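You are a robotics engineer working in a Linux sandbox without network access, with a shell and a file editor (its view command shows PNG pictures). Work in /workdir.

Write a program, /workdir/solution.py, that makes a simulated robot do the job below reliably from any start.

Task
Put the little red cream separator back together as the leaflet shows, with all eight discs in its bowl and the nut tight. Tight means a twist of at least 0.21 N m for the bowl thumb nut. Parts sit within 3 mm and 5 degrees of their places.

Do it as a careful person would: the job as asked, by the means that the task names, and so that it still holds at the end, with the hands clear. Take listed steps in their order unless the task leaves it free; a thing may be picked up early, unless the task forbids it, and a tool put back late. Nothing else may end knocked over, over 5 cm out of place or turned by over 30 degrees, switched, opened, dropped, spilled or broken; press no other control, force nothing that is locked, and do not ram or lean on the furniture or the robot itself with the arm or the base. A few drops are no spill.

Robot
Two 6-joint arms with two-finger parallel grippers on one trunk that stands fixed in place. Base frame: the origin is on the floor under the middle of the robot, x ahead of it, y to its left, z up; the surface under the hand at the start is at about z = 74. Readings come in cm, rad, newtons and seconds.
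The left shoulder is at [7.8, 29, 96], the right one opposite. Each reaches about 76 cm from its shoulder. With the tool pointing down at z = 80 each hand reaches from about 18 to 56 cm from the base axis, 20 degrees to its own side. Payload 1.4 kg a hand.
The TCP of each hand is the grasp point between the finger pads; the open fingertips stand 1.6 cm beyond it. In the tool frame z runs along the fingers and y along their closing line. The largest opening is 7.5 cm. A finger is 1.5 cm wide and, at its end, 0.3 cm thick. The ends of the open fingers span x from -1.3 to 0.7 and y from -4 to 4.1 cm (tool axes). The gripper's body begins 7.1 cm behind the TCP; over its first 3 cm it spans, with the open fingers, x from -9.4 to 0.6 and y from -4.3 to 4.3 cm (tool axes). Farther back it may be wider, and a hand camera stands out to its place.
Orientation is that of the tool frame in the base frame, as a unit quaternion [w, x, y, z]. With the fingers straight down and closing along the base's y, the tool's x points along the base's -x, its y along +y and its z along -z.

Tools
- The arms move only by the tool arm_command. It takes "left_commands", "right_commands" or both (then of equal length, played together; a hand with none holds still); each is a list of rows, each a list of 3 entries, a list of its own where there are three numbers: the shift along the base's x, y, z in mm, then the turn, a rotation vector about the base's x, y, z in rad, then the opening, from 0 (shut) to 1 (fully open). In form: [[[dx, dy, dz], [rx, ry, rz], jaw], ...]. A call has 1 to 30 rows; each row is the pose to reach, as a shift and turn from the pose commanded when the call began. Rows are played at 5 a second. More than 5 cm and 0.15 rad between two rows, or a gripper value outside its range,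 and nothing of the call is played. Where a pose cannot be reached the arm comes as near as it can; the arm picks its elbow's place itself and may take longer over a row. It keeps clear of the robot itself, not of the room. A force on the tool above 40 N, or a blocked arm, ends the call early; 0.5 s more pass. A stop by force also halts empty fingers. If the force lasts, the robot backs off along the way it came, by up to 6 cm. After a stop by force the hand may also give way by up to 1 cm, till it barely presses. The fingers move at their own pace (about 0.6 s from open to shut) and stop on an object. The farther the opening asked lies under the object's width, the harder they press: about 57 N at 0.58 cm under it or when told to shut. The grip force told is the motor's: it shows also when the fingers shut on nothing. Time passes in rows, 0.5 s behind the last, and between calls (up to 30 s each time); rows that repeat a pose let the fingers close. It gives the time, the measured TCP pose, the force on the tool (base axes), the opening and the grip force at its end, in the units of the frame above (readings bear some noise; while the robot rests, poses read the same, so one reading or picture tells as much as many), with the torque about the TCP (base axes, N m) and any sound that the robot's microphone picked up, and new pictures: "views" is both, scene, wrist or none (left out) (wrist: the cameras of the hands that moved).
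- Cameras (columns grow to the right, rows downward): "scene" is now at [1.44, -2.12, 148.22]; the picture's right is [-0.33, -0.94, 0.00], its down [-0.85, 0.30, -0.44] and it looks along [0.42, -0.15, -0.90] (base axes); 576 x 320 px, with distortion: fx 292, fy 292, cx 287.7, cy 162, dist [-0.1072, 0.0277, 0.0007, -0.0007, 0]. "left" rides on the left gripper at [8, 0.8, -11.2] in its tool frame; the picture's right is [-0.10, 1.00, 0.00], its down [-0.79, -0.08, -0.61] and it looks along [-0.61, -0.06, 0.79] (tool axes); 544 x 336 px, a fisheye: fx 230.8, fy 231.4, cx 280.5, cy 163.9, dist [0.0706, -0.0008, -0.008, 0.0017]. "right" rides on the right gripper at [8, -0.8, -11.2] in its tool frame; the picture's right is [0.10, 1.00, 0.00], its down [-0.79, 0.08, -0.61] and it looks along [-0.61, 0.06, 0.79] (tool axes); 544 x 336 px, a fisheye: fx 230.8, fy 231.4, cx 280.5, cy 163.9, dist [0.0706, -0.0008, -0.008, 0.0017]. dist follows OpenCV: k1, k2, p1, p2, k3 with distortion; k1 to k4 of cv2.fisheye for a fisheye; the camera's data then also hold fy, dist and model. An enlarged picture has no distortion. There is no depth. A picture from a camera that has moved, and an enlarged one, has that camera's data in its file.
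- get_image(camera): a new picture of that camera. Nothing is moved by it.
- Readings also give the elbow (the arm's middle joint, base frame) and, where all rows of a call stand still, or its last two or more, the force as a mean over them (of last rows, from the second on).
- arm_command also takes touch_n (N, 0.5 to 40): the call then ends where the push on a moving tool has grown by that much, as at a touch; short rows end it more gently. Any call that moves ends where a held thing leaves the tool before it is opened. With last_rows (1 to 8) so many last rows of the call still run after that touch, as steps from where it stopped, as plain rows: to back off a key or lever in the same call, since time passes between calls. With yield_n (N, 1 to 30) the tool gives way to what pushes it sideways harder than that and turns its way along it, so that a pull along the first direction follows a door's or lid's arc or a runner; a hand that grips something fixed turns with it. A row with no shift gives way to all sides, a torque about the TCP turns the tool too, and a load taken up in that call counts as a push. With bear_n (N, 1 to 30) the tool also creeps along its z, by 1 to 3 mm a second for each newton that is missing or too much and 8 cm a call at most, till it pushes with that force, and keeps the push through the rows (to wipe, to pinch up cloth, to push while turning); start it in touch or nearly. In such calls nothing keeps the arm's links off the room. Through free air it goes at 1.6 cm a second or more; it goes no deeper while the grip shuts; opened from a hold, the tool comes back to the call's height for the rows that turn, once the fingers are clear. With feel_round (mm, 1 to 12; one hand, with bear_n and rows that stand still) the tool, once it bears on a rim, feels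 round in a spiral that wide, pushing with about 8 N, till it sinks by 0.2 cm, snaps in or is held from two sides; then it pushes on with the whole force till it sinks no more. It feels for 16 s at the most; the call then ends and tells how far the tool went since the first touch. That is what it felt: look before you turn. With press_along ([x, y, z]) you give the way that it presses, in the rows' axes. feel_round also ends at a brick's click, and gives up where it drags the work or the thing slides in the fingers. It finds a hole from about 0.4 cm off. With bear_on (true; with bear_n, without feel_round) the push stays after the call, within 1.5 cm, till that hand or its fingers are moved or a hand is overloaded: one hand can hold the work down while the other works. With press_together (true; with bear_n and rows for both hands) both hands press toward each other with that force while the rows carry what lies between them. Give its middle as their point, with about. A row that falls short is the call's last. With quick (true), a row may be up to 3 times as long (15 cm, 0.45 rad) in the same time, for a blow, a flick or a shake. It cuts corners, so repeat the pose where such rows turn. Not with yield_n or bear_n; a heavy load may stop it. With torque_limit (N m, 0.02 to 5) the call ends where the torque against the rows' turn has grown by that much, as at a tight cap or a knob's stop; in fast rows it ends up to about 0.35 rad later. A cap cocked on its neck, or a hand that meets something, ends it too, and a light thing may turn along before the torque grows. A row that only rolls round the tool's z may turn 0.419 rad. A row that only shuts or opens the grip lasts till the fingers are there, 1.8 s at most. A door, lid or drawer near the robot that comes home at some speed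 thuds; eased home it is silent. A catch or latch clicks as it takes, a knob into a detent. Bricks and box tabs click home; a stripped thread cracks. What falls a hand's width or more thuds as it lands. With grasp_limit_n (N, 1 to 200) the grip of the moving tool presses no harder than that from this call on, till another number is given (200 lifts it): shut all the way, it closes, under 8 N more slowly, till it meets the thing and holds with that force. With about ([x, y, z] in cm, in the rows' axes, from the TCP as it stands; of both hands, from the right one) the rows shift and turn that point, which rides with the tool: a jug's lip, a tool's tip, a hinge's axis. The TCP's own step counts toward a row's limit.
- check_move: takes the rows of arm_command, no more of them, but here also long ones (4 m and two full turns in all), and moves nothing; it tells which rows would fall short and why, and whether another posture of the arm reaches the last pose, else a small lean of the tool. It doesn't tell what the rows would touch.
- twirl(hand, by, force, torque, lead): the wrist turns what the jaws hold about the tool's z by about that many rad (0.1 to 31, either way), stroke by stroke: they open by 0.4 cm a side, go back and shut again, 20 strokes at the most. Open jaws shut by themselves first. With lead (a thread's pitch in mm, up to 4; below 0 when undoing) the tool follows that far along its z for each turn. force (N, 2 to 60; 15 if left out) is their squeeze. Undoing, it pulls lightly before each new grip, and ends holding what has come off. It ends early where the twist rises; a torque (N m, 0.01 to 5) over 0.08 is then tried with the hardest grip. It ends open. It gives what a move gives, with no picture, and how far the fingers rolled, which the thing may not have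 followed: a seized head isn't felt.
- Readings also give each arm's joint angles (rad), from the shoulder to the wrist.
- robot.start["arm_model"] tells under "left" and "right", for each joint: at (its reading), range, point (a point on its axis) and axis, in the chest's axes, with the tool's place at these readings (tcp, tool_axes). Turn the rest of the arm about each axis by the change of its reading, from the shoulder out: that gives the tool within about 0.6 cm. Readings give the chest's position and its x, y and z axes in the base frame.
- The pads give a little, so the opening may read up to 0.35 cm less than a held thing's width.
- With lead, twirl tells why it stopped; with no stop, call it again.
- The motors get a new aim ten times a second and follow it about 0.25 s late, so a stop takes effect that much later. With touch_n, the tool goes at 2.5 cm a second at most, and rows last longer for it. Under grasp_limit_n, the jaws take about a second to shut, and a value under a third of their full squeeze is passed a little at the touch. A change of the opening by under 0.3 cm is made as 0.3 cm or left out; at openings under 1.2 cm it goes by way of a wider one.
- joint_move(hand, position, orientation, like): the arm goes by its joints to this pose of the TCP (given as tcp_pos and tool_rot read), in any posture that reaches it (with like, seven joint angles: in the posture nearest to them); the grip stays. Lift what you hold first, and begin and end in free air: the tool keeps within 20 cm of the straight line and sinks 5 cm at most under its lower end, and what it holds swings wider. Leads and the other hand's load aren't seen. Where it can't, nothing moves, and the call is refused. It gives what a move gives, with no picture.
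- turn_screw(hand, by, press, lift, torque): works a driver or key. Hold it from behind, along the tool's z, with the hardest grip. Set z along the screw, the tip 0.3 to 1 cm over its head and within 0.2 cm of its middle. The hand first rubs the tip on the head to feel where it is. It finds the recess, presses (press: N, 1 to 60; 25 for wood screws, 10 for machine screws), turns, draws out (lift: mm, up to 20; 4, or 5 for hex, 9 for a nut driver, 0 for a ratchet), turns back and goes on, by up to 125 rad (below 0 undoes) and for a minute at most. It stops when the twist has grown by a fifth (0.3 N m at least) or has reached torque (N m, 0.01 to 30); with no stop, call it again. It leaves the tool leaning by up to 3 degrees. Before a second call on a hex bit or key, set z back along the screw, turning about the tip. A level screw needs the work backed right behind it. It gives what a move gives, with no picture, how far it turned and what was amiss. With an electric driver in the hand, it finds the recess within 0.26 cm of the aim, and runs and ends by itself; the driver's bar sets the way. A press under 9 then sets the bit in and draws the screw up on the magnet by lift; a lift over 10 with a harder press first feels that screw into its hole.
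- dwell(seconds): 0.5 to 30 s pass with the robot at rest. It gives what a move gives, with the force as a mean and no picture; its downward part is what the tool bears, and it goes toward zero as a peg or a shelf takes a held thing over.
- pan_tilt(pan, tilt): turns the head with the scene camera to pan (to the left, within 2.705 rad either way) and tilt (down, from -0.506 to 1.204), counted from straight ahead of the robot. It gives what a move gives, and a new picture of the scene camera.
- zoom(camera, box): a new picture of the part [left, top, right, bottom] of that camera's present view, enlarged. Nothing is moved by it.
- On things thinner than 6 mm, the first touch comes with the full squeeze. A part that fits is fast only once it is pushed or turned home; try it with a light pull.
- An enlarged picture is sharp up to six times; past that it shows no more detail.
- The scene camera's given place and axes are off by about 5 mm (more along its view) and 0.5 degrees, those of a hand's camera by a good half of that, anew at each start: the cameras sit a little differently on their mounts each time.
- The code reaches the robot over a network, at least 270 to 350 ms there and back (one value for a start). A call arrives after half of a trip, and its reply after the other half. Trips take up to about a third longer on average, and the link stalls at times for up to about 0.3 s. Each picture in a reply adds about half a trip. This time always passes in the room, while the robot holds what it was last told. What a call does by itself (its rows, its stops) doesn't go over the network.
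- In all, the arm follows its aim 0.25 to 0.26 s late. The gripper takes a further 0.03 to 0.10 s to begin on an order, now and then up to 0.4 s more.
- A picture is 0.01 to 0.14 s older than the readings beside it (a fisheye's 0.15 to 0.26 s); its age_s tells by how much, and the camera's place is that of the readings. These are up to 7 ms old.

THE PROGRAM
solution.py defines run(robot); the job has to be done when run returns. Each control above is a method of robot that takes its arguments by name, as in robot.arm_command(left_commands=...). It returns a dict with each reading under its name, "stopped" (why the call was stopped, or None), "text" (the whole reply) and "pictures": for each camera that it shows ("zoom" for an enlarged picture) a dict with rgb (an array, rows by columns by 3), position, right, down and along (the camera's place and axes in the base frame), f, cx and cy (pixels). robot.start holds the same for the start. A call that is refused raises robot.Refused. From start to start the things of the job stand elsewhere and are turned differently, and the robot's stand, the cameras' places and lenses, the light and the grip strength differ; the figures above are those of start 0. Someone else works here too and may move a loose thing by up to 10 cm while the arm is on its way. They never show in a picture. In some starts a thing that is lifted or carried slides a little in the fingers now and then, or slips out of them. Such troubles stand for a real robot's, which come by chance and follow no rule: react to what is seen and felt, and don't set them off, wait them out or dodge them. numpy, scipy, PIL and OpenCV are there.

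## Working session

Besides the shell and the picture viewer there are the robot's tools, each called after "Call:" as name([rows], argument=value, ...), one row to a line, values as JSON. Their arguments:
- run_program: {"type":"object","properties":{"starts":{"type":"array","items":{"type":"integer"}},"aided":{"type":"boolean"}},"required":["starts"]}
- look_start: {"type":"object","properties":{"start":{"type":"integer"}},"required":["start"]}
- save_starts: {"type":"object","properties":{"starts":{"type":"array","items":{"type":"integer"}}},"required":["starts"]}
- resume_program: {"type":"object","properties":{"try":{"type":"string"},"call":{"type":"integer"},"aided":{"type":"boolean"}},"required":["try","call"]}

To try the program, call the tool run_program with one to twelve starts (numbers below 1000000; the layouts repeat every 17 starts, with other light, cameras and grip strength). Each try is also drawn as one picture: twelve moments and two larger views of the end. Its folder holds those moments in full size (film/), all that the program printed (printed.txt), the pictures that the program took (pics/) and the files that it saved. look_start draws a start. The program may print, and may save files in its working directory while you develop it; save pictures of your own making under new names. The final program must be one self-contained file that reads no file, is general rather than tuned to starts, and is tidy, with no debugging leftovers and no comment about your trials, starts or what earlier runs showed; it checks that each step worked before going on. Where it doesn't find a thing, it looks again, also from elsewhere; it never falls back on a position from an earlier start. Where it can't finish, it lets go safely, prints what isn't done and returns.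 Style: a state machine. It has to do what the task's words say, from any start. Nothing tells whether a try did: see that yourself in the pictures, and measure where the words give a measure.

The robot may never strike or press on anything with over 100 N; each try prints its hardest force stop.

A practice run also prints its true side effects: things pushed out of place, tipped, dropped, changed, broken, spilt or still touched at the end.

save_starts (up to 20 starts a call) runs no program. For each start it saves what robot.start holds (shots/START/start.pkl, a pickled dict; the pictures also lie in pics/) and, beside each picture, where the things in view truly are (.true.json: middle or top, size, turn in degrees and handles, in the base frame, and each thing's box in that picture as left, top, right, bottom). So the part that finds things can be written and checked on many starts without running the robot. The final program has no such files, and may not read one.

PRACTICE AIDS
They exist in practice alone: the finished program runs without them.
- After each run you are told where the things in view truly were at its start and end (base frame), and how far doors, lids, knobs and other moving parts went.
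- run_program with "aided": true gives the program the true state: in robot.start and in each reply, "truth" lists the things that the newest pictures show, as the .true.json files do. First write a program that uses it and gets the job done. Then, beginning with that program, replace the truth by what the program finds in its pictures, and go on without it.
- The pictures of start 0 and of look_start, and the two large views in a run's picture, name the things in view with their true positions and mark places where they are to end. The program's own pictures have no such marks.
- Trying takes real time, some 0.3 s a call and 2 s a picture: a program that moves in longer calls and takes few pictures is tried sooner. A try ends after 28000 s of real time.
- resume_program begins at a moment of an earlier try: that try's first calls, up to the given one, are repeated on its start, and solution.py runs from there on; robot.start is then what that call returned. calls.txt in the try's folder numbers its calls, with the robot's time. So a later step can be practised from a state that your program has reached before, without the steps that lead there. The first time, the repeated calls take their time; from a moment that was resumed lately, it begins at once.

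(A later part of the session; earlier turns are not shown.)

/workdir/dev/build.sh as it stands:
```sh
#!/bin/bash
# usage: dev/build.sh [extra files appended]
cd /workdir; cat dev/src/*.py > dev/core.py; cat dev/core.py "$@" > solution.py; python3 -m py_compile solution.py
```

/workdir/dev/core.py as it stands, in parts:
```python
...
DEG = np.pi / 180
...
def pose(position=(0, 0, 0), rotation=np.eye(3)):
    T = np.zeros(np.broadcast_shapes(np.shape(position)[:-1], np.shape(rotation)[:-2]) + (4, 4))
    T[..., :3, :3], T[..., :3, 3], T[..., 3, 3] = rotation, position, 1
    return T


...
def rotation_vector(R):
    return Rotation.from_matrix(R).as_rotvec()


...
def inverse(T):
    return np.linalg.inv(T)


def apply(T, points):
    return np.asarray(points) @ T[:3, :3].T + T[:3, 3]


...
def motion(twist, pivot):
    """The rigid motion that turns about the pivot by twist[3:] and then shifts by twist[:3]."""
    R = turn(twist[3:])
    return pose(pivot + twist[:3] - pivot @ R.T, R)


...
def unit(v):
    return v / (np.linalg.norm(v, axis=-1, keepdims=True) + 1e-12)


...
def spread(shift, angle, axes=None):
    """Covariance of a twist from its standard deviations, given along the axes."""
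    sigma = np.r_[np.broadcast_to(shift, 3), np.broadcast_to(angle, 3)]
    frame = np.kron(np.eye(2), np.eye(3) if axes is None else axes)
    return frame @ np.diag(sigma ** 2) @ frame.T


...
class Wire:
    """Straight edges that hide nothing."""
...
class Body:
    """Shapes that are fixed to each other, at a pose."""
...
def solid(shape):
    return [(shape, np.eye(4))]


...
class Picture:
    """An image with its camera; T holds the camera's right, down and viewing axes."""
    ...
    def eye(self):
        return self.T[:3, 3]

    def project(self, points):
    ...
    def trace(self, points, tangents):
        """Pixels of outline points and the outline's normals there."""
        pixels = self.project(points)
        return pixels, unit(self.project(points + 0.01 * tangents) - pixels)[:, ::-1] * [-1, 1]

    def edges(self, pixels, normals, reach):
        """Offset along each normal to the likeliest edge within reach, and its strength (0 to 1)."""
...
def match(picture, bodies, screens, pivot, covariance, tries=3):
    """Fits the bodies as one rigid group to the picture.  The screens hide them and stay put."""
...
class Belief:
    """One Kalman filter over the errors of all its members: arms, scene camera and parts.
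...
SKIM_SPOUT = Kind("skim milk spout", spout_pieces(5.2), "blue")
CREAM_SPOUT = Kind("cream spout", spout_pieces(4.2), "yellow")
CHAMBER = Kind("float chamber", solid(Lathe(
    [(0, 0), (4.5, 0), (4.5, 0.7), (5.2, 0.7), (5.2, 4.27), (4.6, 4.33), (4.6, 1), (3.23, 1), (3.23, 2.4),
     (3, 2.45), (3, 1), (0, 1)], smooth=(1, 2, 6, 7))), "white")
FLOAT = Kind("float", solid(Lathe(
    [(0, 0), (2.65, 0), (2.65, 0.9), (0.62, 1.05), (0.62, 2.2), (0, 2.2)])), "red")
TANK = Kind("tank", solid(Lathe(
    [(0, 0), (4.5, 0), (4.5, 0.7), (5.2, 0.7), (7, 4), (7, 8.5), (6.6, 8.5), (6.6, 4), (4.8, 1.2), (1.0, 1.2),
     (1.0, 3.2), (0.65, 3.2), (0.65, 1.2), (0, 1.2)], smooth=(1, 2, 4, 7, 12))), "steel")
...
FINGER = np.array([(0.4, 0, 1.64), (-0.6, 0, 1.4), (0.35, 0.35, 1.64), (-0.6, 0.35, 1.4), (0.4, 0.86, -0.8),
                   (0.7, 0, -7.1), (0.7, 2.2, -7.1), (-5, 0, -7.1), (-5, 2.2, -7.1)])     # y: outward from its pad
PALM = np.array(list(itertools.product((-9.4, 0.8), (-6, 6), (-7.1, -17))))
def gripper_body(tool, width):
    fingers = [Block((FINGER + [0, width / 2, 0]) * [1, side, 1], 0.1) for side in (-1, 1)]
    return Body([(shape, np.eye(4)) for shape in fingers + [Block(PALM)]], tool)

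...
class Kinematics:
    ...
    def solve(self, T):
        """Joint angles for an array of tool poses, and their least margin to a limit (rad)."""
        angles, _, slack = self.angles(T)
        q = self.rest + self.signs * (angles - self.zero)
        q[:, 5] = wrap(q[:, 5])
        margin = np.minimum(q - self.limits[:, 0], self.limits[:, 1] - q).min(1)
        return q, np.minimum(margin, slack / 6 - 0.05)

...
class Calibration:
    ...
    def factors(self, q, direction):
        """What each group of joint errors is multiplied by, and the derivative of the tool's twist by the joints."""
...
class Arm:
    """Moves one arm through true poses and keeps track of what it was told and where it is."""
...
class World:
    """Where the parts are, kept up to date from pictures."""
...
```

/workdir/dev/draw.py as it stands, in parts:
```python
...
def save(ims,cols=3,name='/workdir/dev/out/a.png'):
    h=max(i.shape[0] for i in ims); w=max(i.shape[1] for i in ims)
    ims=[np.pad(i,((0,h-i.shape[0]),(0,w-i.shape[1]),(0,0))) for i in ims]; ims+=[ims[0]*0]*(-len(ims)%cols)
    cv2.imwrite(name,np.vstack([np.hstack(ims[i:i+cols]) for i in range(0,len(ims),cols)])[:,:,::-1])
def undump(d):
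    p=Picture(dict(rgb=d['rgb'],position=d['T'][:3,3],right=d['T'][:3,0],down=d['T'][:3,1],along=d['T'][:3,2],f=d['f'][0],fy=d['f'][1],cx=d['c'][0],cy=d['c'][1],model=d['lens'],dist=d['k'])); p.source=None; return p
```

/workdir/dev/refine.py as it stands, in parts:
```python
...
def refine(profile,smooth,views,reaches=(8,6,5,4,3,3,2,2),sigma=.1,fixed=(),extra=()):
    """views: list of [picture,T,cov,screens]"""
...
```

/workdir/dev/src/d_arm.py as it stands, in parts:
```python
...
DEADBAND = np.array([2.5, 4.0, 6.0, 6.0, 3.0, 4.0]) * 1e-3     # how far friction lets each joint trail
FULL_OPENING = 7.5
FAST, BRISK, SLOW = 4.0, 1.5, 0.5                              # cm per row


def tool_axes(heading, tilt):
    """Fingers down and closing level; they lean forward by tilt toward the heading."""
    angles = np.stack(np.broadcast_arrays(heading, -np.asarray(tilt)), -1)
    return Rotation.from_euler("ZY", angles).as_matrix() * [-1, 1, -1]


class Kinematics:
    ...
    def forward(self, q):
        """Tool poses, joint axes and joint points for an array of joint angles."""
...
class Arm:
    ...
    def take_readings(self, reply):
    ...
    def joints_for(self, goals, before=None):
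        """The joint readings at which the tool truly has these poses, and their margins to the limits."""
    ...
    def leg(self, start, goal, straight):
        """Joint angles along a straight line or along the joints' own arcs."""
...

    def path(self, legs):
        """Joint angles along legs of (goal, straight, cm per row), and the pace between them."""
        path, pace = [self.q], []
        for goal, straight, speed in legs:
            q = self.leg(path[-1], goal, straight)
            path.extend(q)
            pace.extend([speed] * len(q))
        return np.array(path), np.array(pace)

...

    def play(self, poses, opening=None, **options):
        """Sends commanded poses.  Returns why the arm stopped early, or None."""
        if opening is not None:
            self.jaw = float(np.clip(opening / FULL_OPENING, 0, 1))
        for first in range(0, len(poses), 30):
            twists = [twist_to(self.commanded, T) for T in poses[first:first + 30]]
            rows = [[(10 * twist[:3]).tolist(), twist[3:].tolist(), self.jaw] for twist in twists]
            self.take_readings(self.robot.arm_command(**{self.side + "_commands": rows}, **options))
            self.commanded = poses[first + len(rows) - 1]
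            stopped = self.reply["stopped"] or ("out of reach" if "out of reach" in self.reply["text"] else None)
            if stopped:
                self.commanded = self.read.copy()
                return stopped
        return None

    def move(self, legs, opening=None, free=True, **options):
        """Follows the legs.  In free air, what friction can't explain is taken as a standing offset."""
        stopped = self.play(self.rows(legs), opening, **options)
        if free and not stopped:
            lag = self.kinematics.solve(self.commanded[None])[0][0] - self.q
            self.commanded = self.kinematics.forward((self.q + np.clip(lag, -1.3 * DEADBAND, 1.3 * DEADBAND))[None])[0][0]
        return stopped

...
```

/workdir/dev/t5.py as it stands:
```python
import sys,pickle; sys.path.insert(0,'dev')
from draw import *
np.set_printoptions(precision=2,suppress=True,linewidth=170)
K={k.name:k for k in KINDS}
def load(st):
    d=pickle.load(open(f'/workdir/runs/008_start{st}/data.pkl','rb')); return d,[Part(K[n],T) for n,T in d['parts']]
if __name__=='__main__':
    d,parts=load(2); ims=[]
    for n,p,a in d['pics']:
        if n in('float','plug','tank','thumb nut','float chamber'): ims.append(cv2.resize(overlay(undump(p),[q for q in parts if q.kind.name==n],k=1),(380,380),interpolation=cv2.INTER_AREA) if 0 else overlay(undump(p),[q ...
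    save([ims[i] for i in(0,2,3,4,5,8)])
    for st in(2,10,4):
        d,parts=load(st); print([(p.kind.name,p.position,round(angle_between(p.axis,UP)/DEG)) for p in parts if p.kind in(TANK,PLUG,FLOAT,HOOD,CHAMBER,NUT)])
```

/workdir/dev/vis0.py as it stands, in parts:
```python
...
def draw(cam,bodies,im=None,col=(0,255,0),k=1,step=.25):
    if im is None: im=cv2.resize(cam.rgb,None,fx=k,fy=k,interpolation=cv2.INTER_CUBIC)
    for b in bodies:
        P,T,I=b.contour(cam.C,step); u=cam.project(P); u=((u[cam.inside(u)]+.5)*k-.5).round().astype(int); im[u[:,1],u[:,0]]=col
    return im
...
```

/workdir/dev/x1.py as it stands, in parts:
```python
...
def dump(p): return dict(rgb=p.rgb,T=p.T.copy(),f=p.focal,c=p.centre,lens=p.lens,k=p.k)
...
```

View /workdir/dev/out/a.png

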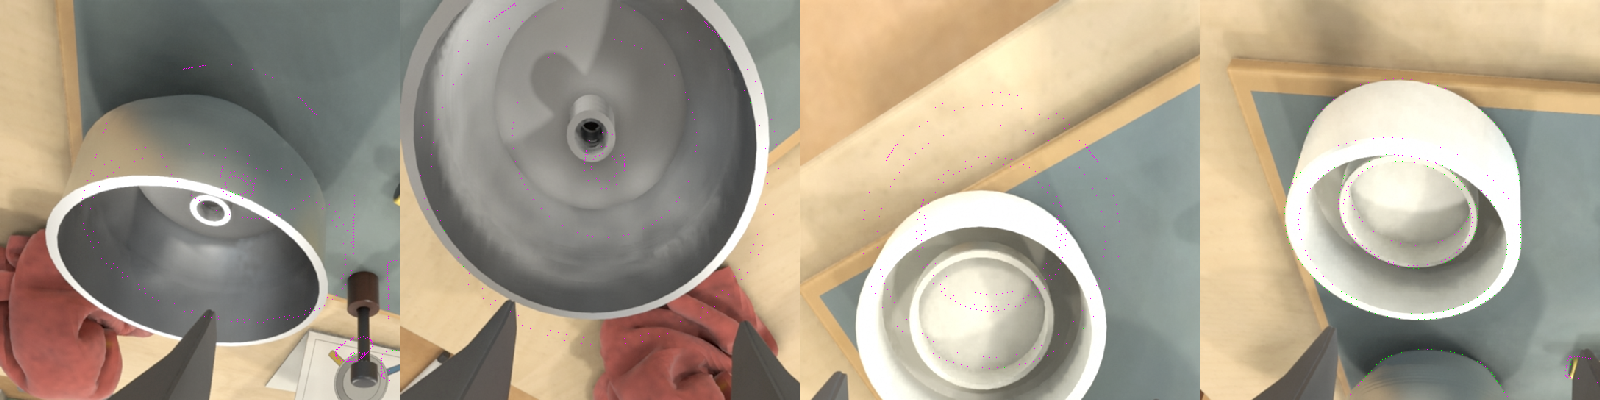

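```bash
cd /workdir/dev; cat > t7.py <<'E'
from t5 import *
import json,glob
def rd(f):
    j=json.load(open(f)); j['rgb']=cv2.imread(f[:-5]+'.png')[:,:,::-1].copy(); p=Picture(j); p.source=None; return p,j
for st in (4,10):
    d,parts=load(st)
    class R: start=d['start']
    arm=Arm(R,'right',Belief())
    files=sorted(glob.glob(f'/workdir/runs/008_start{st}/pics/*_zoom.json'))
    for (n,p,a),f in zip([x for x in d['pics'] if x[0]!='scene'],files):
        if n in('plug','tank','float chamber'):
            i=int(f[-13:-10]); prev=sorted(glob.glob(f'/workdir/runs/008_start{st}/pics/*_right.json')); prev=[x for x in prev if int(x[-14:-11])<i][-1]
            for g in(prev,f):
                pic,j=rd(g); told=pic.T.copy(); pic.T=p['T']; B=[q for q in parts if q.kind in(TANK,CHAMBER,CREAM_SPOUT,SKIM_SPOUT,FLOAT)]; piv=a['tool'][:3,3]
                J=arm.calibration.factors(a['q'][None],0.)[1][0]
                fit=match(pic,B,[gripper_body(a['tool'],7.5)],piv,J@np.diag((np.array([1,2,2,3,2,2])*DEG)**2)@J.T+spread(.3,.005),tries=10)
                print(n,g[-14:],'age',j.get('age_s'),'sup %.2f'%fit.support,'dq',np.linalg.solve(J,-fit.twist)/DEG,'told dq',(arm.kinematics.solve((told@inverse(a['mount']))[None])[0][0]-a['q'])/DEG)
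E
python3 t7.py
```

```text
plug 072_right.json age 0.204 sup 0.63 dq [ 0.    0.41 -0.76  0.79  0.11  0.34] told dq [-0.05  0.01  0.02  0.06  0.04  0.05]
plug /073_zoom.json age 0.204 sup 0.59 dq [ 0.68 -0.19 -0.23  0.53  1.08 -0.14] told dq [-0.05  0.01  0.02  0.06  0.04  0.05]
tank 076_right.json age 0.223 sup 0.59 dq [ 0.15 -0.87 -3.1  -1.5  -0.03 -0.06] told dq [ 0.01  1.66 -0.96  0.76  0.15 -0.03]
tank /077_zoom.json age 0.224 sup 0.39 dq [ 0.15 -3.39  4.71 -5.52  0.15  0.18] told dq [ 0.02  0.59  0.13 -0.52  0.15 -0.02]
tank 079_right.json age 0.219 sup 0.55 dq [ 0.76  1.58  5.21  0.1  -0.21 -0.27] told dq [-0.01  0.02  1.24  0.16 -0.03 -0.04]
tank /080_zoom.json age 0.227 sup 0.35 dq [ 0.89  0.65  1.48  0.32  0.26 -1.01] told dq [ 0.06 -0.    0.66  0.33  0.01 -0.02]
tank 083_right.json age 0.21 sup 0.50 dq [-0.22 -2.14 -1.49 -2.97 -0.32  0.11] told dq [ 0.1   1.11 -3.    0.95  0.06 -0.08]
tank /084_zoom.json age 0.201 sup 0.33 dq [ 0.31 -1.13  0.63 -2.29  0.5   0.12] told dq [ 0.1   1.13 -3.02  0.97  0.06 -0.09]
float chamber 086_right.json age 0.226 sup 0.56 dq [ 0.46  1.9   7.52 -0.75 -0.21 -0.51] told dq [ 0.14 -0.11  0.99  0.38  0.08  0.06]
float chamber /087_zoom.json age 0.207 sup 0.54 dq [ 0.09 -1.39  6.18 -1.53 -0.2   0.38] told dq [ 0.11 -0.16  0.78  0.5   0.08  0.05]
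float chamber 090_right.json age 0.199 sup 0.56 dq [ 0.08  0.06  0.1  -0.22 -0.01 -0.04] told dq [ 0.07 -0.05  0.    0.1   0.14  0.09]
float chamber /091_zoom.json age 0.224 sup 0.57 dq [ 0.44 -0.3   0.18 -0.04  0.57  0.24] told dq [ 0.06 -0.06  0.01  0.1   0.14  0.08]
plug 072_right.json age 0.198 sup 0.62 dq [ 0.23  0.39 -0.64  0.62  0.37  0.36] told dq [-0.04 -0.07  0.16 -0.07 -0.02 -0.02]
plug /073_zoom.json age 0.195 sup 0.64 dq [ 0.68  0.34 -1.16  1.53  0.85 -0.1 ] told dq [-0.04 -0.07  0.16 -0.07 -0.02 -0.02]
tank 076_right.json age 0.206 sup 0.58 dq [-0.29  0.    0.25 -0.18 -0.39 -0.15] told dq [-0.03 -0.11  0.2  -0.03 -0.07 -0.1 ]
tank /077_zoom.json age 0.198 sup 0.40 dq [-0.12 -0.97  2.21 -1.61  0.05 -0.03] told dq [-0.03 -0.07  0.13 -0.01 -0.07 -0.1 ]
tank 079_right.json age 0.202 sup 0.59 dq [-0.05 -0.31  0.29 -0.08  0.06  0.01] told dq [-0.07  0.09 -0.12  0.26 -0.03 -0.17]
tank /080_zoom.json age 0.2 sup 0.40 dq [-0.02 -0.26  1.03 -1.2   0.02 -0.43] told dq [-0.06  0.08 -0.1   0.26 -0.03 -0.16]
tank 083_right.json age 0.203 sup 0.57 dq [ 0.05  1.23  2.43  0.55  0.04 -0.47] told dq [ 0.06 -0.45  2.27 -0.33 -0.05  0.01]
tank /084_zoom.json age 0.197 sup 0.38 dq [-0.41  0.09  3.09 -1.45 -0.33 -0.19] told dq [ 0.07 -0.51  1.94 -0.49 -0.04  0.04]
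float chamber 086_right.json age 0.212 sup 0.60 dq [ 0.28 -1.08 -0.95 -0.12 -0.05  0.54] told dq [ 0.07 -0.17  0.44  0.09  0.02  0.07]
float chamber /087_zoom.json age 0.214 sup 0.63 dq [ 0.06 -1.03  1.75  0.34 -0.04  0.38] told dq [ 0.04 -0.18  0.85  0.19  0.02  0.05]
float chamber 090_right.json age 0.194 sup 0.61 dq [ 0.1  -0.28  0.39 -0.38  0.1   0.1 ] told dq [ 0.03 -0.08  0.11  0.08  0.1   0.05]
float chamber /091_zoom.json age 0.189 sup 0.58 dq [-0.   -0.12  0.12 -0.04  0.08 -0.08] told dq [ 0.03 -0.06  0.12  0.06  0.1   0.06]
```

```bash
cd /workdir
cd dev; python3 - <<'E'
from t5 import *
d,parts=load(2); ims=[]
for n,p,a in d['pics']:
    if n=='gripper':
        pic=undump(p); T=a['tool']; e=apply(inverse(T),pic.eye); print(e)
        k=22; ax=(0,2) if abs(e[1])>abs(e[0])*.8 and abs(e[1])>20 else ((1,2) if abs(e[0])>abs(e[2]) else (1,0))
        im=(255*(pic.rgb/255.)**.55).astype(np.uint8).copy()
        im=cv2.resize(im,None,fx=1.6,fy=1.6,interpolation=cv2.INTER_CUBIC)
        for pts,c in (((FINGER+[0,3.75,0]),(0,255,0)),((FINGER+[0,3.75,0])*[1,-1,1],(0,255,255)),(PALM,(255,0,0)),(a['mount'][:3,3][None],(255,0,255))):
            for u in pic.project(apply(T,pts)): cv2.circle(im,tuple(((u+.5)*1.6).astype(int).tolist()),2,c,-1)
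        ims.append(im[:,130:790])
save(ims,2)
E
```

```text
[ 14.43 -26.23 -51.7 ]
[ 28.32   9.09 -51.55]
[-23.76 -25.25 -45.57]
[-27.29 -25.98 -24.88]
```

View /workdir/dev/out/a.png

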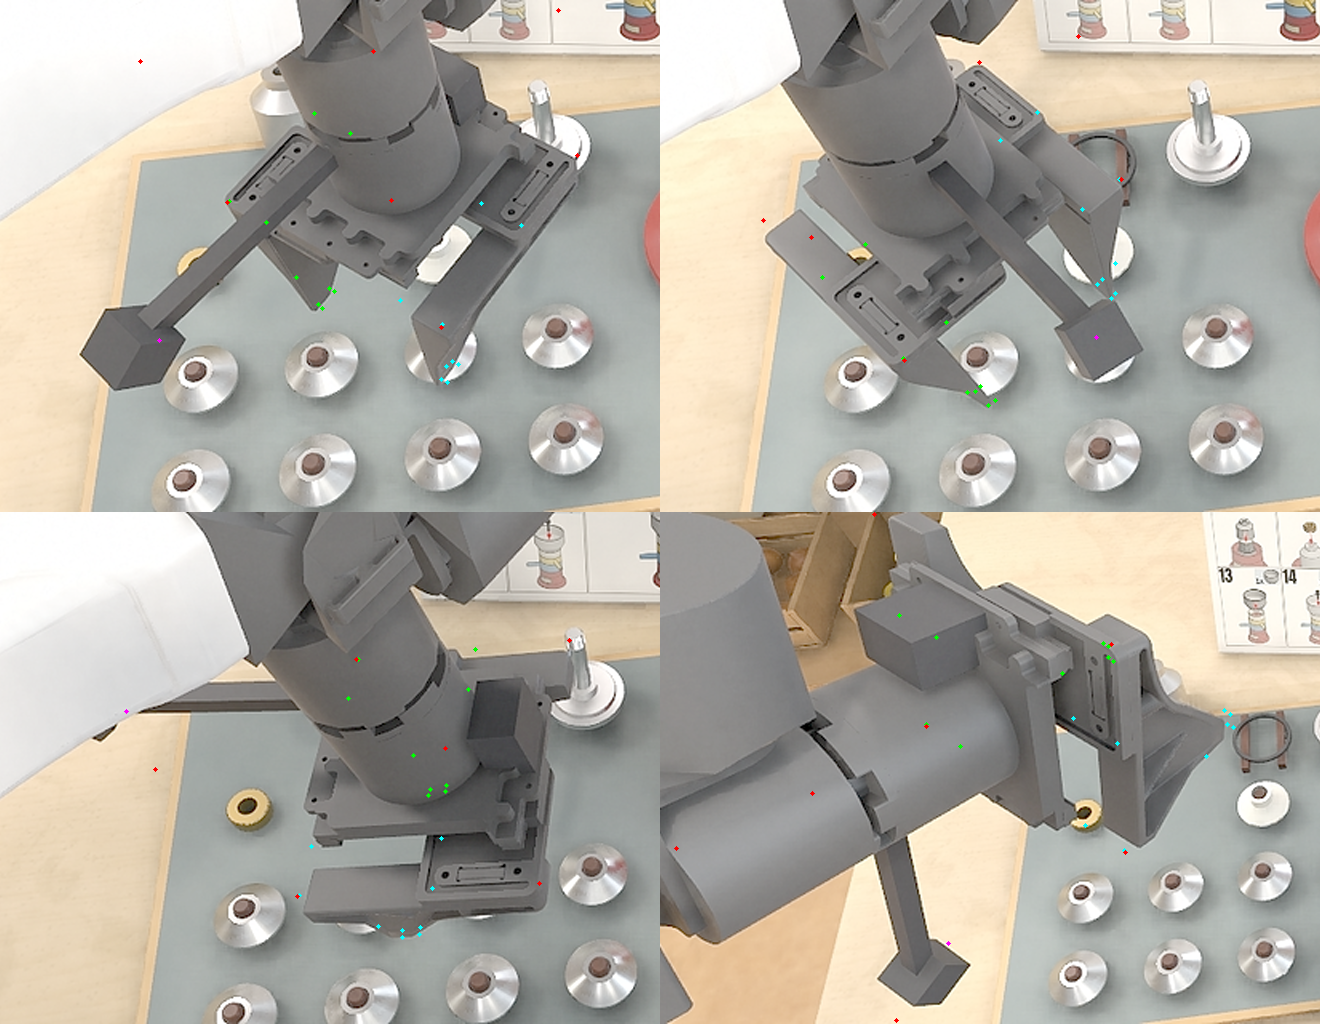

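```bash
cd /workdir/dev; python3 - <<'E'
from t5 import *
d,parts=load(2); ims=[]
for n,p,a in d['pics']:
    if n=='fingers' and a['side']=='left' and a['width']>3:
        pic=undump(p); pic.T=a['mount']; print(a['width'],pic.focal,a['mount'][:3,3])
        k=3; im=cv2.resize((255*np.clip(pic.rgb/150.,0,1)**.7).astype(np.uint8),None,fx=k,fy=k,interpolation=cv2.INTER_CUBIC)
        for s in(1,-1):
            for u in pic.project((FINGER+[0,a['width']/2,0])*[1,s,1]): cv2.circle(im,tuple(((u+.5)*k).astype(int).tolist()),2,(0,255,0),-1)
        for s in(-1,1):
            c=(pic.project(np.array([0,s*(a['width']/2+.3),-.3]))*k).astype(int); ims.append(np.pad(im,((300,300),(300,300),(0,0)))[c[1]+20:c[1]+600,c[0]+120:c[0]+480]); print(c-[180,280])
save(ims,4)
E
```

```text
7.51 [576.6 576.6] [  8.02   0.87 -11.28]
[117 530]
[1142  451]
4.01 [576.6 576.6] [  8.02   0.87 -11.28]
[332 514]
[915 468]
```

View /workdir/dev/out/a.png

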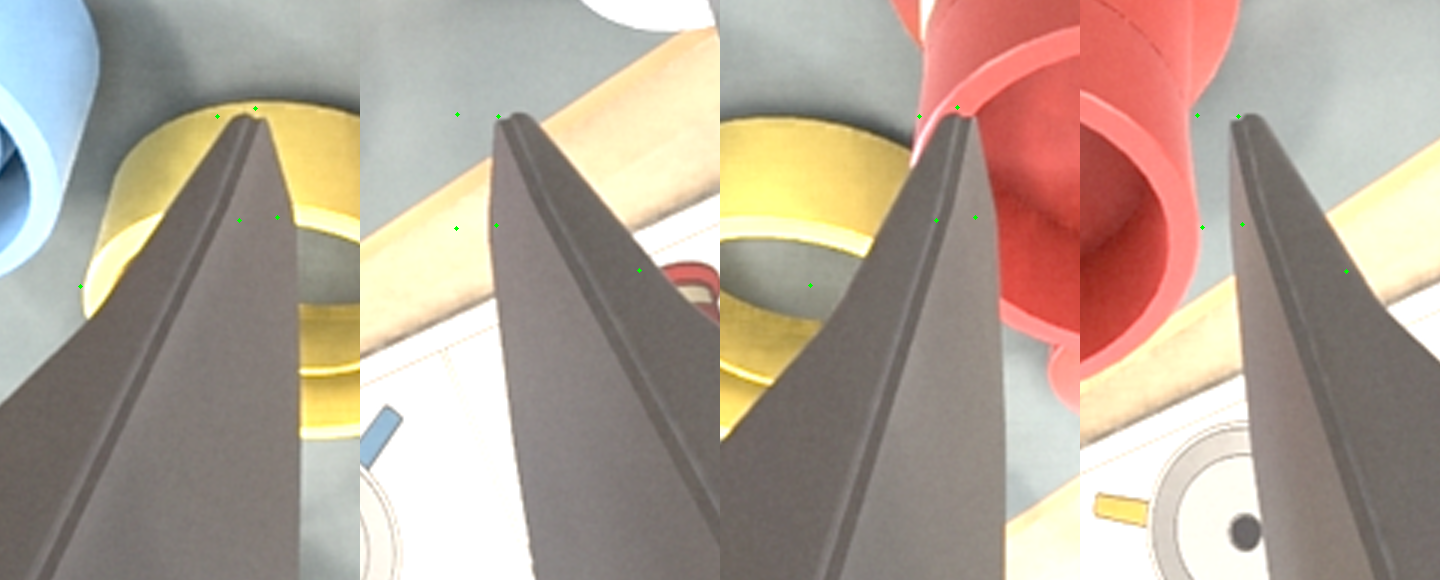

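```bash
cd /workdir/dev; cat > t8.py <<'E'
from t5 import *
from scipy.optimize import least_squares
views=[]
for st in(2,10,4):
    d,parts=load(st)
    for n,p,a in d['pics']:
        if n=='fingers' and a['width']>3:
            pic=undump(p); pic.T=a['mount'].copy(); views.append((pic,a['width'],(st,a['side'])))
G=sorted({v[2] for v in views})
V=np.array([(0.5,1.45,-2.2),(.45,.8,-.9),(.36,.33,1.35),(.33,.2,1.62),(.3,0,1.62),(-.55,0,1.35),(-1.2,0,.5),(-2,0,-.9)],float); V0=V.copy()
def samples(V,w):
    P=[];T=[];W=[]
    for i in range(len(V)-1):
        n=max(2,int(np.linalg.norm(V0[i+1]-V0[i])/.08)); f=(np.arange(n)+.5)/n; w_=np.zeros((n,len(V))); w_[:,i]=1-f; w_[:,i+1]=f; W.append(w_); T.append(np.tile(unit(V[i+1]-V[i]),(n,1)))
    W=np.vstack(W);T=np.vstack(T); P=W@V+[0,w/2,0]
    return np.vstack([P,P*[1,-1,1]]),np.vstack([T,T*[1,-1,1]])
off={}
for g in G:
    pic,w,_=[v for v in views if v[2]==g][0]; P,T=samples(V,w); wire=Wire([[0,0,0],[1,0,0]]); wire.points,wire.tangents=P,T
    f=match(pic,[Body(solid(wire),np.eye(4))],[],np.zeros(3),spread(.3,.2*DEG)); off[g]=f.twist.copy(); print(g,f.twist[:3],f.support)
for L in(8,6,4,3,2,2):
    obs=[]
    for pic,w,g in views:
        P,T=samples(V,w); u,n=pic.trace(apply(motion(off[g],np.zeros(3)),P),T); o,s=pic.edges(u,n,L); obs.append((u+o[:,None]*n,n,np.sqrt(s)))
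    def res(x):
        Vx=x[:V.size].reshape(-1,3); O=x[V.size:].reshape(-1,6); r=[((Vx-V0)/[.15,.15,.15]).ravel(),(O/np.r_[[.25]*3,[.2*DEG]*3]).ravel()]
        for (pic,w,g),(u,n,s) in zip(views,obs):
            e=((pic.project(apply(motion(O[G.index(g)],np.zeros(3)),samples(Vx,w)[0]))-u)*n).sum(1); r.append(s*e/np.sqrt(1+(e/(L/2.5))**2)/1.0)
        return np.concatenate(r)
    x=least_squares(res,np.r_[V.ravel(),np.concatenate([off[g] for g in G])],max_nfev=4).x; V=x[:V.size].reshape(-1,3); off=dict(zip(G,x[V.size:].reshape(-1,6)))
print(V); print({g:o[:3] for g,o in off.items()})
def body(w):
    wire=Wire([[0,0,0],[1,0,0]]); wire.points,wire.tangents=samples(V,w); return Body(solid(wire),np.eye(4))
for pic,w,g in views:
    f=match(pic,[body(w)],[],np.zeros(3),spread(.3,.2*DEG)); print(g,w,f.twist[:3],'%.2f'%f.support)
O=[]
for i in range(17):
    st=pickle.load(open(f'/workdir/shots/{i}/start.pkl','rb'))
    class R: start=st
    for side in('left','right'):
        a=Arm(R,side,Belief()); pic=Picture(st['pictures'][side]); pic.T=a.mount; f=match(pic,[body(a.width)],[],np.zeros(3),spread(.3,.2*DEG)); O.append(np.r_[f.twist[:3],f.support,a.mount[:3,3]])
        if i in(2,4,10): print(i,side,O[-1])
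O=np.array(O); print(O[::2].mean(0),O[1::2].mean(0),O.std(0),O[:,3].min())
E
python3 t8.py
```

```text
(2, 'left') [-0.12  0.22 -0.22] 0.33975568927257843
(2, 'right') [-0.14 -0.15 -0.11] 0.31665148413510996
(4, 'left') [-0.16 -0.23  0.27] 0.3500872327967271
(4, 'right') [ 0.4   0.11 -0.2 ] 0.31560477800700926
(10, 'left') [-0.1   0.05  0.02] 0.31271036591517415
(10, 'right') [-0.37 -0.16  0.27] 0.3401516927919793
[[ 0.59  1.18 -2.32]
 [ 0.55  0.75 -1.19]
 [ 0.58  0.27  1.38]
 [ 0.52  0.2   1.58]
 [ 0.48  0.    1.51]
 [-0.51 -0.01  1.46]
 [-1.49 -0.    0.46]
 [-2.38  0.03 -0.58]]
{(2, 'left'): array([ 0.04,  0.22, -0.26]), (2, 'right'): array([ 0.33, -0.15,  0.02]), (4, 'left'): array([-0.02, -0.22,  0.25]), (4, 'right'): array([ 0.56,  0.08, -0.29]), (10, 'left'): array([-0.09,  0.05, -0.2 ]), (10, 'right'): array([-0.38, -0.15,  0.07])}
(2, 'left') 7.51 [ 0.04  0.22 -0.26] 0.91
(2, 'left') 4.01 [ 0.03  0.22 -0.25] 0.90
(2, 'right') 7.51 [ 0.33 -0.14  0.02] 0.85
(2, 'right') 4.01 [ 0.33 -0.15  0.  ] 0.92
(10, 'left') 7.51 [-0.09  0.05 -0.2 ] 0.83
(10, 'left') 4.01 [-0.11  0.04 -0.16] 0.76
(10, 'right') 7.51 [-0.38 -0.16  0.08] 0.87
(10, 'right') 4.01 [-0.37 -0.16  0.05] 0.90
(4, 'left') 7.49 [-0.02 -0.22  0.25] 0.87
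(4, 'left') 4.0 [-0.03 -0.22  0.25] 0.89
(4, 'right') 7.49 [ 0.56  0.09 -0.28] 0.88
(4, 'right') 4.0 [ 0.56  0.08 -0.3 ] 0.92
2 left [  0.06   0.2   -0.27   0.87   8.02   0.87 -11.28]
2 right [  0.35  -0.18  -0.01   0.56   8.1   -0.79 -11.08]
4 left [  0.    -0.24   0.21   0.8    8.06   0.8  -11.25]
4 right [  0.56   0.06  -0.31   0.72   8.02  -0.85 -11.08]
10 left [ -0.07   0.02  -0.25   0.79   7.96   0.75 -11.22]
10 right [ -0.36  -0.19   0.05   0.68   7.96  -0.73 -11.07]
[  0.04  -0.01  -0.08   0.84   8.02   0.78 -11.24] [ -0.03  -0.08   0.09   0.69   8.    -0.79 -11.1 ] [0.24 0.16 0.24 0.12 0.05 0.79 0.08] 0.44028151906202817
```

```bash
cd /workdir
python3 - <<'E'
p='/workdir/dev/src/d_arm.py'; s=open(p).read()
a=s.index('    def path(self, legs):'); b=s.index('    def play(self, poses')
s=s[:a]+'''    def trajectory(self, legs):
        """Joint angles, one set a row, along legs of (goal, straight, cm per row), with rounded corners."""
        path, pace = [self.q], []
        for goal, straight, speed in legs:
            q = self.leg(path[-1], goal, straight)
            path.extend(q)
            pace.extend([speed] * len(q))
        path = np.array(path)
        poses = self.kinematics.forward(path)[0]
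        shifts = np.linalg.norm(np.diff(poses[:, :3, 3], axis=0), axis=1)
        turns = np.linalg.norm(rotation_vector(poses[1:, :3, :3] @ poses[:-1, :3, :3].transpose(0, 2, 1)), axis=1)
        lengths = np.max([shifts, 30 * turns, JOINT_LEVER * np.abs(np.diff(path[:, :4], axis=0)).max(1)], 0) + 1e-6
        time = np.r_[0, np.cumsum(lengths / pace)]
        count = int(np.ceil(time[-1]))
        window = np.hanning(2 + int(np.clip(1.5 * min(max(pace), lengths.sum()) + 1, 1, SMOOTHING)))[1:-1]
        moments = np.arange(2 - len(window), count + len(window)) * time[-1] / count
        return np.stack([np.convolve(np.interp(moments, time, column), window / window.sum(), "valid")
                         for column in path.T], 1)

    def rows(self, legs):
        """Commanded poses that lead each joint by its friction."""
        lag = self.kinematics.solve(self.commanded[None])[0][0] - self.q
        before, aims = self.q, []
        for q in self.trajectory(legs):
            share = np.clip(np.abs(q - before) / 0.002, 0, 1)
            lag = lag + share * (np.sign(q - before) * DEADBAND - lag)
            aims.append(q + lag)
            before = q
        return list(self.kinematics.forward(np.array(aims))[0])

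'''+s[b:]
s=s.replace("FULL_OPENING = 7.5\n","FULL_OPENING = 7.5\nJOINT_LEVER = 40\nSMOOTHING = 7\n")
open(p,'w').write(s)
E
cat > dev/x2.py <<'E'

import pickle
np.set_printoptions(precision=2,suppress=True,linewidth=170)
def run(robot):
    global JOINT_LEVER,SMOOTHING
    w=World(robot); L,a=w.arms; out=[]
    def at(az,r,z,t,dh=0): return pose(a.turret*[1,1,0]+[r*np.cos(az*DEG),r*np.sin(az*DEG),z],tool_axes((az+dh)*DEG,t*DEG))
    def ring(tag,goal,n):
        rec=[(a.reply['clock'],a.q.copy())]
        for i in range(n):
            r=robot.check_move(right_commands=[[[0,0,0],[0,0,0],1]])
            if 'right_tcp_pos' not in r: r=robot.dwell(seconds=.5)
            a.take_readings(r); rec.append((r['clock'],a.q.copy()))
        g=a.joints_for(goal[None])[0][0]; out.append((tag,rec,g)); q=np.array([x[1] for x in rec])
        print(tag,'dt %.2f'%((rec[-1][0]-rec[0][0])/n),'ptp',(np.ptp(q,axis=0)*1e3).round(),'miss',((q[-1]-g)*1e3).round())
    A,B,C,D=at(-20,46,93,15),at(-25,30,92,15),at(10,40,97,10,30),at(-30,38,86,10)
    a.move([(B,False,FAST)])
    for lever,sm,n in((1,1,10),(40,7,3),(40,4,3),(25,7,3),(60,7,3)):
        JOINT_LEVER,SMOOTHING=lever,sm
        for name,g in(('A',A),('B',B),('C',C),('D',D),('B',B)):
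            c=a.reply['clock']; s=a.move([(g,False,FAST)]); ring(f'{lever} {sm} {name} {s} {a.reply["clock"]-c:.1f}s',g,n)
    pickle.dump(out,open('data.pkl','wb'))
E
dev/build.sh dev/x2.py
```

```text
(no output)
```

Call:
run_program(starts=[4])

```text
start 4: the program ran to its end; ended at 261 s after 246 calls; force stops 0; side effects: none; picture: runs/009_start4/film.png
truly, at the start (base frame, cm): separator stand middle [46.0, -10.0, 79.4], turned -90.0 degrees; bowl base middle [54.5, 3.0, 80.0], turned -90.0 degrees; bowl ring middle [55.0, 11.5, 76.1], turned -90.0 degrees; cone disc middle [32.0, 3.5, 76.7], turned -90.0 degrees; cone disc middle [32.0, 11.5, 76.7], turned -90.0 degrees; cone disc middle [32.0, 19.5, 76.7], turned -90.0 degrees; cone disc middle [32.0, 27.5, 76.7], turned -90.0 degrees; cone disc middle [39.5, 3.5, 76.7], turned -90.0 degrees; cone disc middle [39.5, 11.5, 76.7], turned -90.0 degrees; cone disc middle [39.5, 19.5, 76.7], turned -90.0 degrees; cone disc middle [39.5, 27.5, 76.7], turned -90.0 degrees; dividing disc middle [47.2, 11.5, 77.2], turned -90.0 degrees; bowl hood middle [50.8, 30.3, 77.9], turned -15.0 degrees; skim milk spout middle [33.5, -28.1, 77.5], turned -90.0 degrees; cream spout middle [45.5, -28.1, 77.0], turned -90.0 degrees; float chamber middle [31.8, -47.6, 77.0], turned -5.0 degrees
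truly, at the end (base frame, cm): separator stand middle [46.0, -10.0, 79.4], turned -90.0 degrees; bowl base middle [54.5, 3.0, 80.0], turned -90.0 degrees; bowl ring middle [55.0, 11.5, 76.1], turned -90.0 degrees; cone disc middle [32.0, 3.5, 76.7], turned -90.0 degrees; cone disc middle [32.0, 11.5, 76.7], turned -90.0 degrees; cone disc middle [32.0, 19.5, 76.7], turned -90.0 degrees; cone disc middle [32.0, 27.5, 76.7], turned -90.0 degrees; cone disc middle [39.5, 3.5, 76.7], turned -90.0 degrees; cone disc middle [39.5, 11.5, 76.7], turned -90.0 degrees; cone disc middle [39.5, 19.5, 76.7], turned -90.0 degrees; cone disc middle [39.5, 27.5, 76.7], turned -90.0 degrees; dividing disc middle [47.2, 11.5, 77.2], turned -90.0 degrees; bowl hood middle [50.8, 30.3, 77.9], turned -15.0 degrees; skim milk spout middle [33.5, -28.1, 77.5], turned -90.0 degrees; cream spout middle [45.5, -28.1, 77.0], turned -90.0 degrees; float chamber middle [31.8, -47.6, 77.0], turned -5.0 degrees
1 1 A None 1.9s dt 1.56 ptp [ 3.  5. 11.  1.  2.  4.] miss [ 4. -9.  6.  0.  0. -3.]
1 1 B None 1.9s dt 1.56 ptp [1. 3. 5. 2. 3. 2.] miss [  7.  15.  -1. -17.   4.  14.]
1 1 C None 2.6s dt 1.57 ptp [0. 4. 6. 4. 2. 0.] miss [ -4. -14.  13. -13.  -9.   2.]
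1 1 D None 2.9s dt 1.57 ptp [ 1.  2. 10. 11.  2.  3.] miss [ -7.   1. -11.   4.  -8.  -4.]
1 1 B None 1.4s dt 1.57 ptp [3. 3. 3. 7. 1. 1.] miss [ 1.  6. 15. -6.  3.  5.]
40 7 A None 4.0s dt 1.57 ptp [0. 2. 4. 4. 0. 1.] miss [  6. -15.  27.  -5.  -1.   2.]
40 7 B None 3.8s dt 1.60 ptp [1. 0. 1. 0. 0. 1.] miss [ 2.  3.  5. -8.  2. -1.]
40 7 C None 3.8s dt 1.57 ptp [0. 0. 1. 0. 0. 0.] miss [-1. -3.  2. -1. -3. -1.]
40 7 D None 4.0s dt 1.60 ptp [0. 0. 1. 1. 0. 2.] miss [ -2.  -9.  13. -15.  -4.  -1.]
40 7 B None 3.0s dt 1.57 ptp [0. 1. 0. 0. 2. 2.] miss [ 5.  2.  9. -5.  7.  9.]
40 4 A None 3.4s dt 1.57 ptp [1. 2. 2. 4. 1. 0.] miss [  4. -13.  20.  -8.   1.  -1.]
40 4 B None 3.3s dt 1.57 ptp [0. 0. 1. 0. 0. 0.] miss [  3.   3.   8. -18.   3.   4.]
40 4 C None 3.2s dt 1.63 ptp [1. 0. 1. 1. 2. 1.] miss [-3.  5. -5.  2. -0.  3.]
40 4 D None 3.4s dt 1.57 ptp [0. 1. 2. 2. 1. 0.] miss [-2. -7.  2.  1. -5.  1.]
40 4 B None 2.5s dt 1.57 ptp [0. 0. 1. 0. 0. 0.] miss [ 6.  2.  1.  1.  7. 10.]
25 7 A None 3.2s dt 1.57 ptp [0. 0. 1. 1. 0. 0.] miss [ 3. -8.  7. -5.  2. -5.]
25 7 B None 3.2s dt 1.57 ptp [1. 2. 2. 2. 2. 1.] miss [ 2.  6. -3.  3.  4.  2.]
25 7 C None 3.9s dt 1.57 ptp [1. 1. 2. 1. 0. 1.] miss [-1. -0. -3.  3. -1. -1.]
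25 7 D None 4.0s dt 1.57 ptp [2. 1. 1. 1. 2. 2.] miss [-1. -5.  2. -3. -5.  2.]
25 7 B None 2.6s dt 1.60 ptp [0. 1. 1. 0. 0. 2.] miss [ 1. -4.  5.  2.  4. -3.]
60 7 A None 4.8s dt 1.57 ptp [1. 1. 1. 0. 0. 1.] miss [  2. -12.  16.  -8.  -3.   5.]
60 7 B None 4.8s dt 1.57 ptp [1. 1. 1. 1. 2. 2.] miss [-4. 10. -2. -4.  3. -4.]
60 7 C None 4.4s dt 1.63 ptp [1. 0. 1. 1. 0. 1.] miss [-1. -2. -4.  5. -3. -3.]
60 7 D None 4.2s dt 1.57 ptp [3. 1. 2. 1. 4. 3.] miss [-2. -9.  6. -4.  1. -1.]
60 7 B None 3.5s dt 1.57 ptp [1. 0. 0. 0. 2. 3.] miss [-1. -5.  7. -1.  0.  6.]
```

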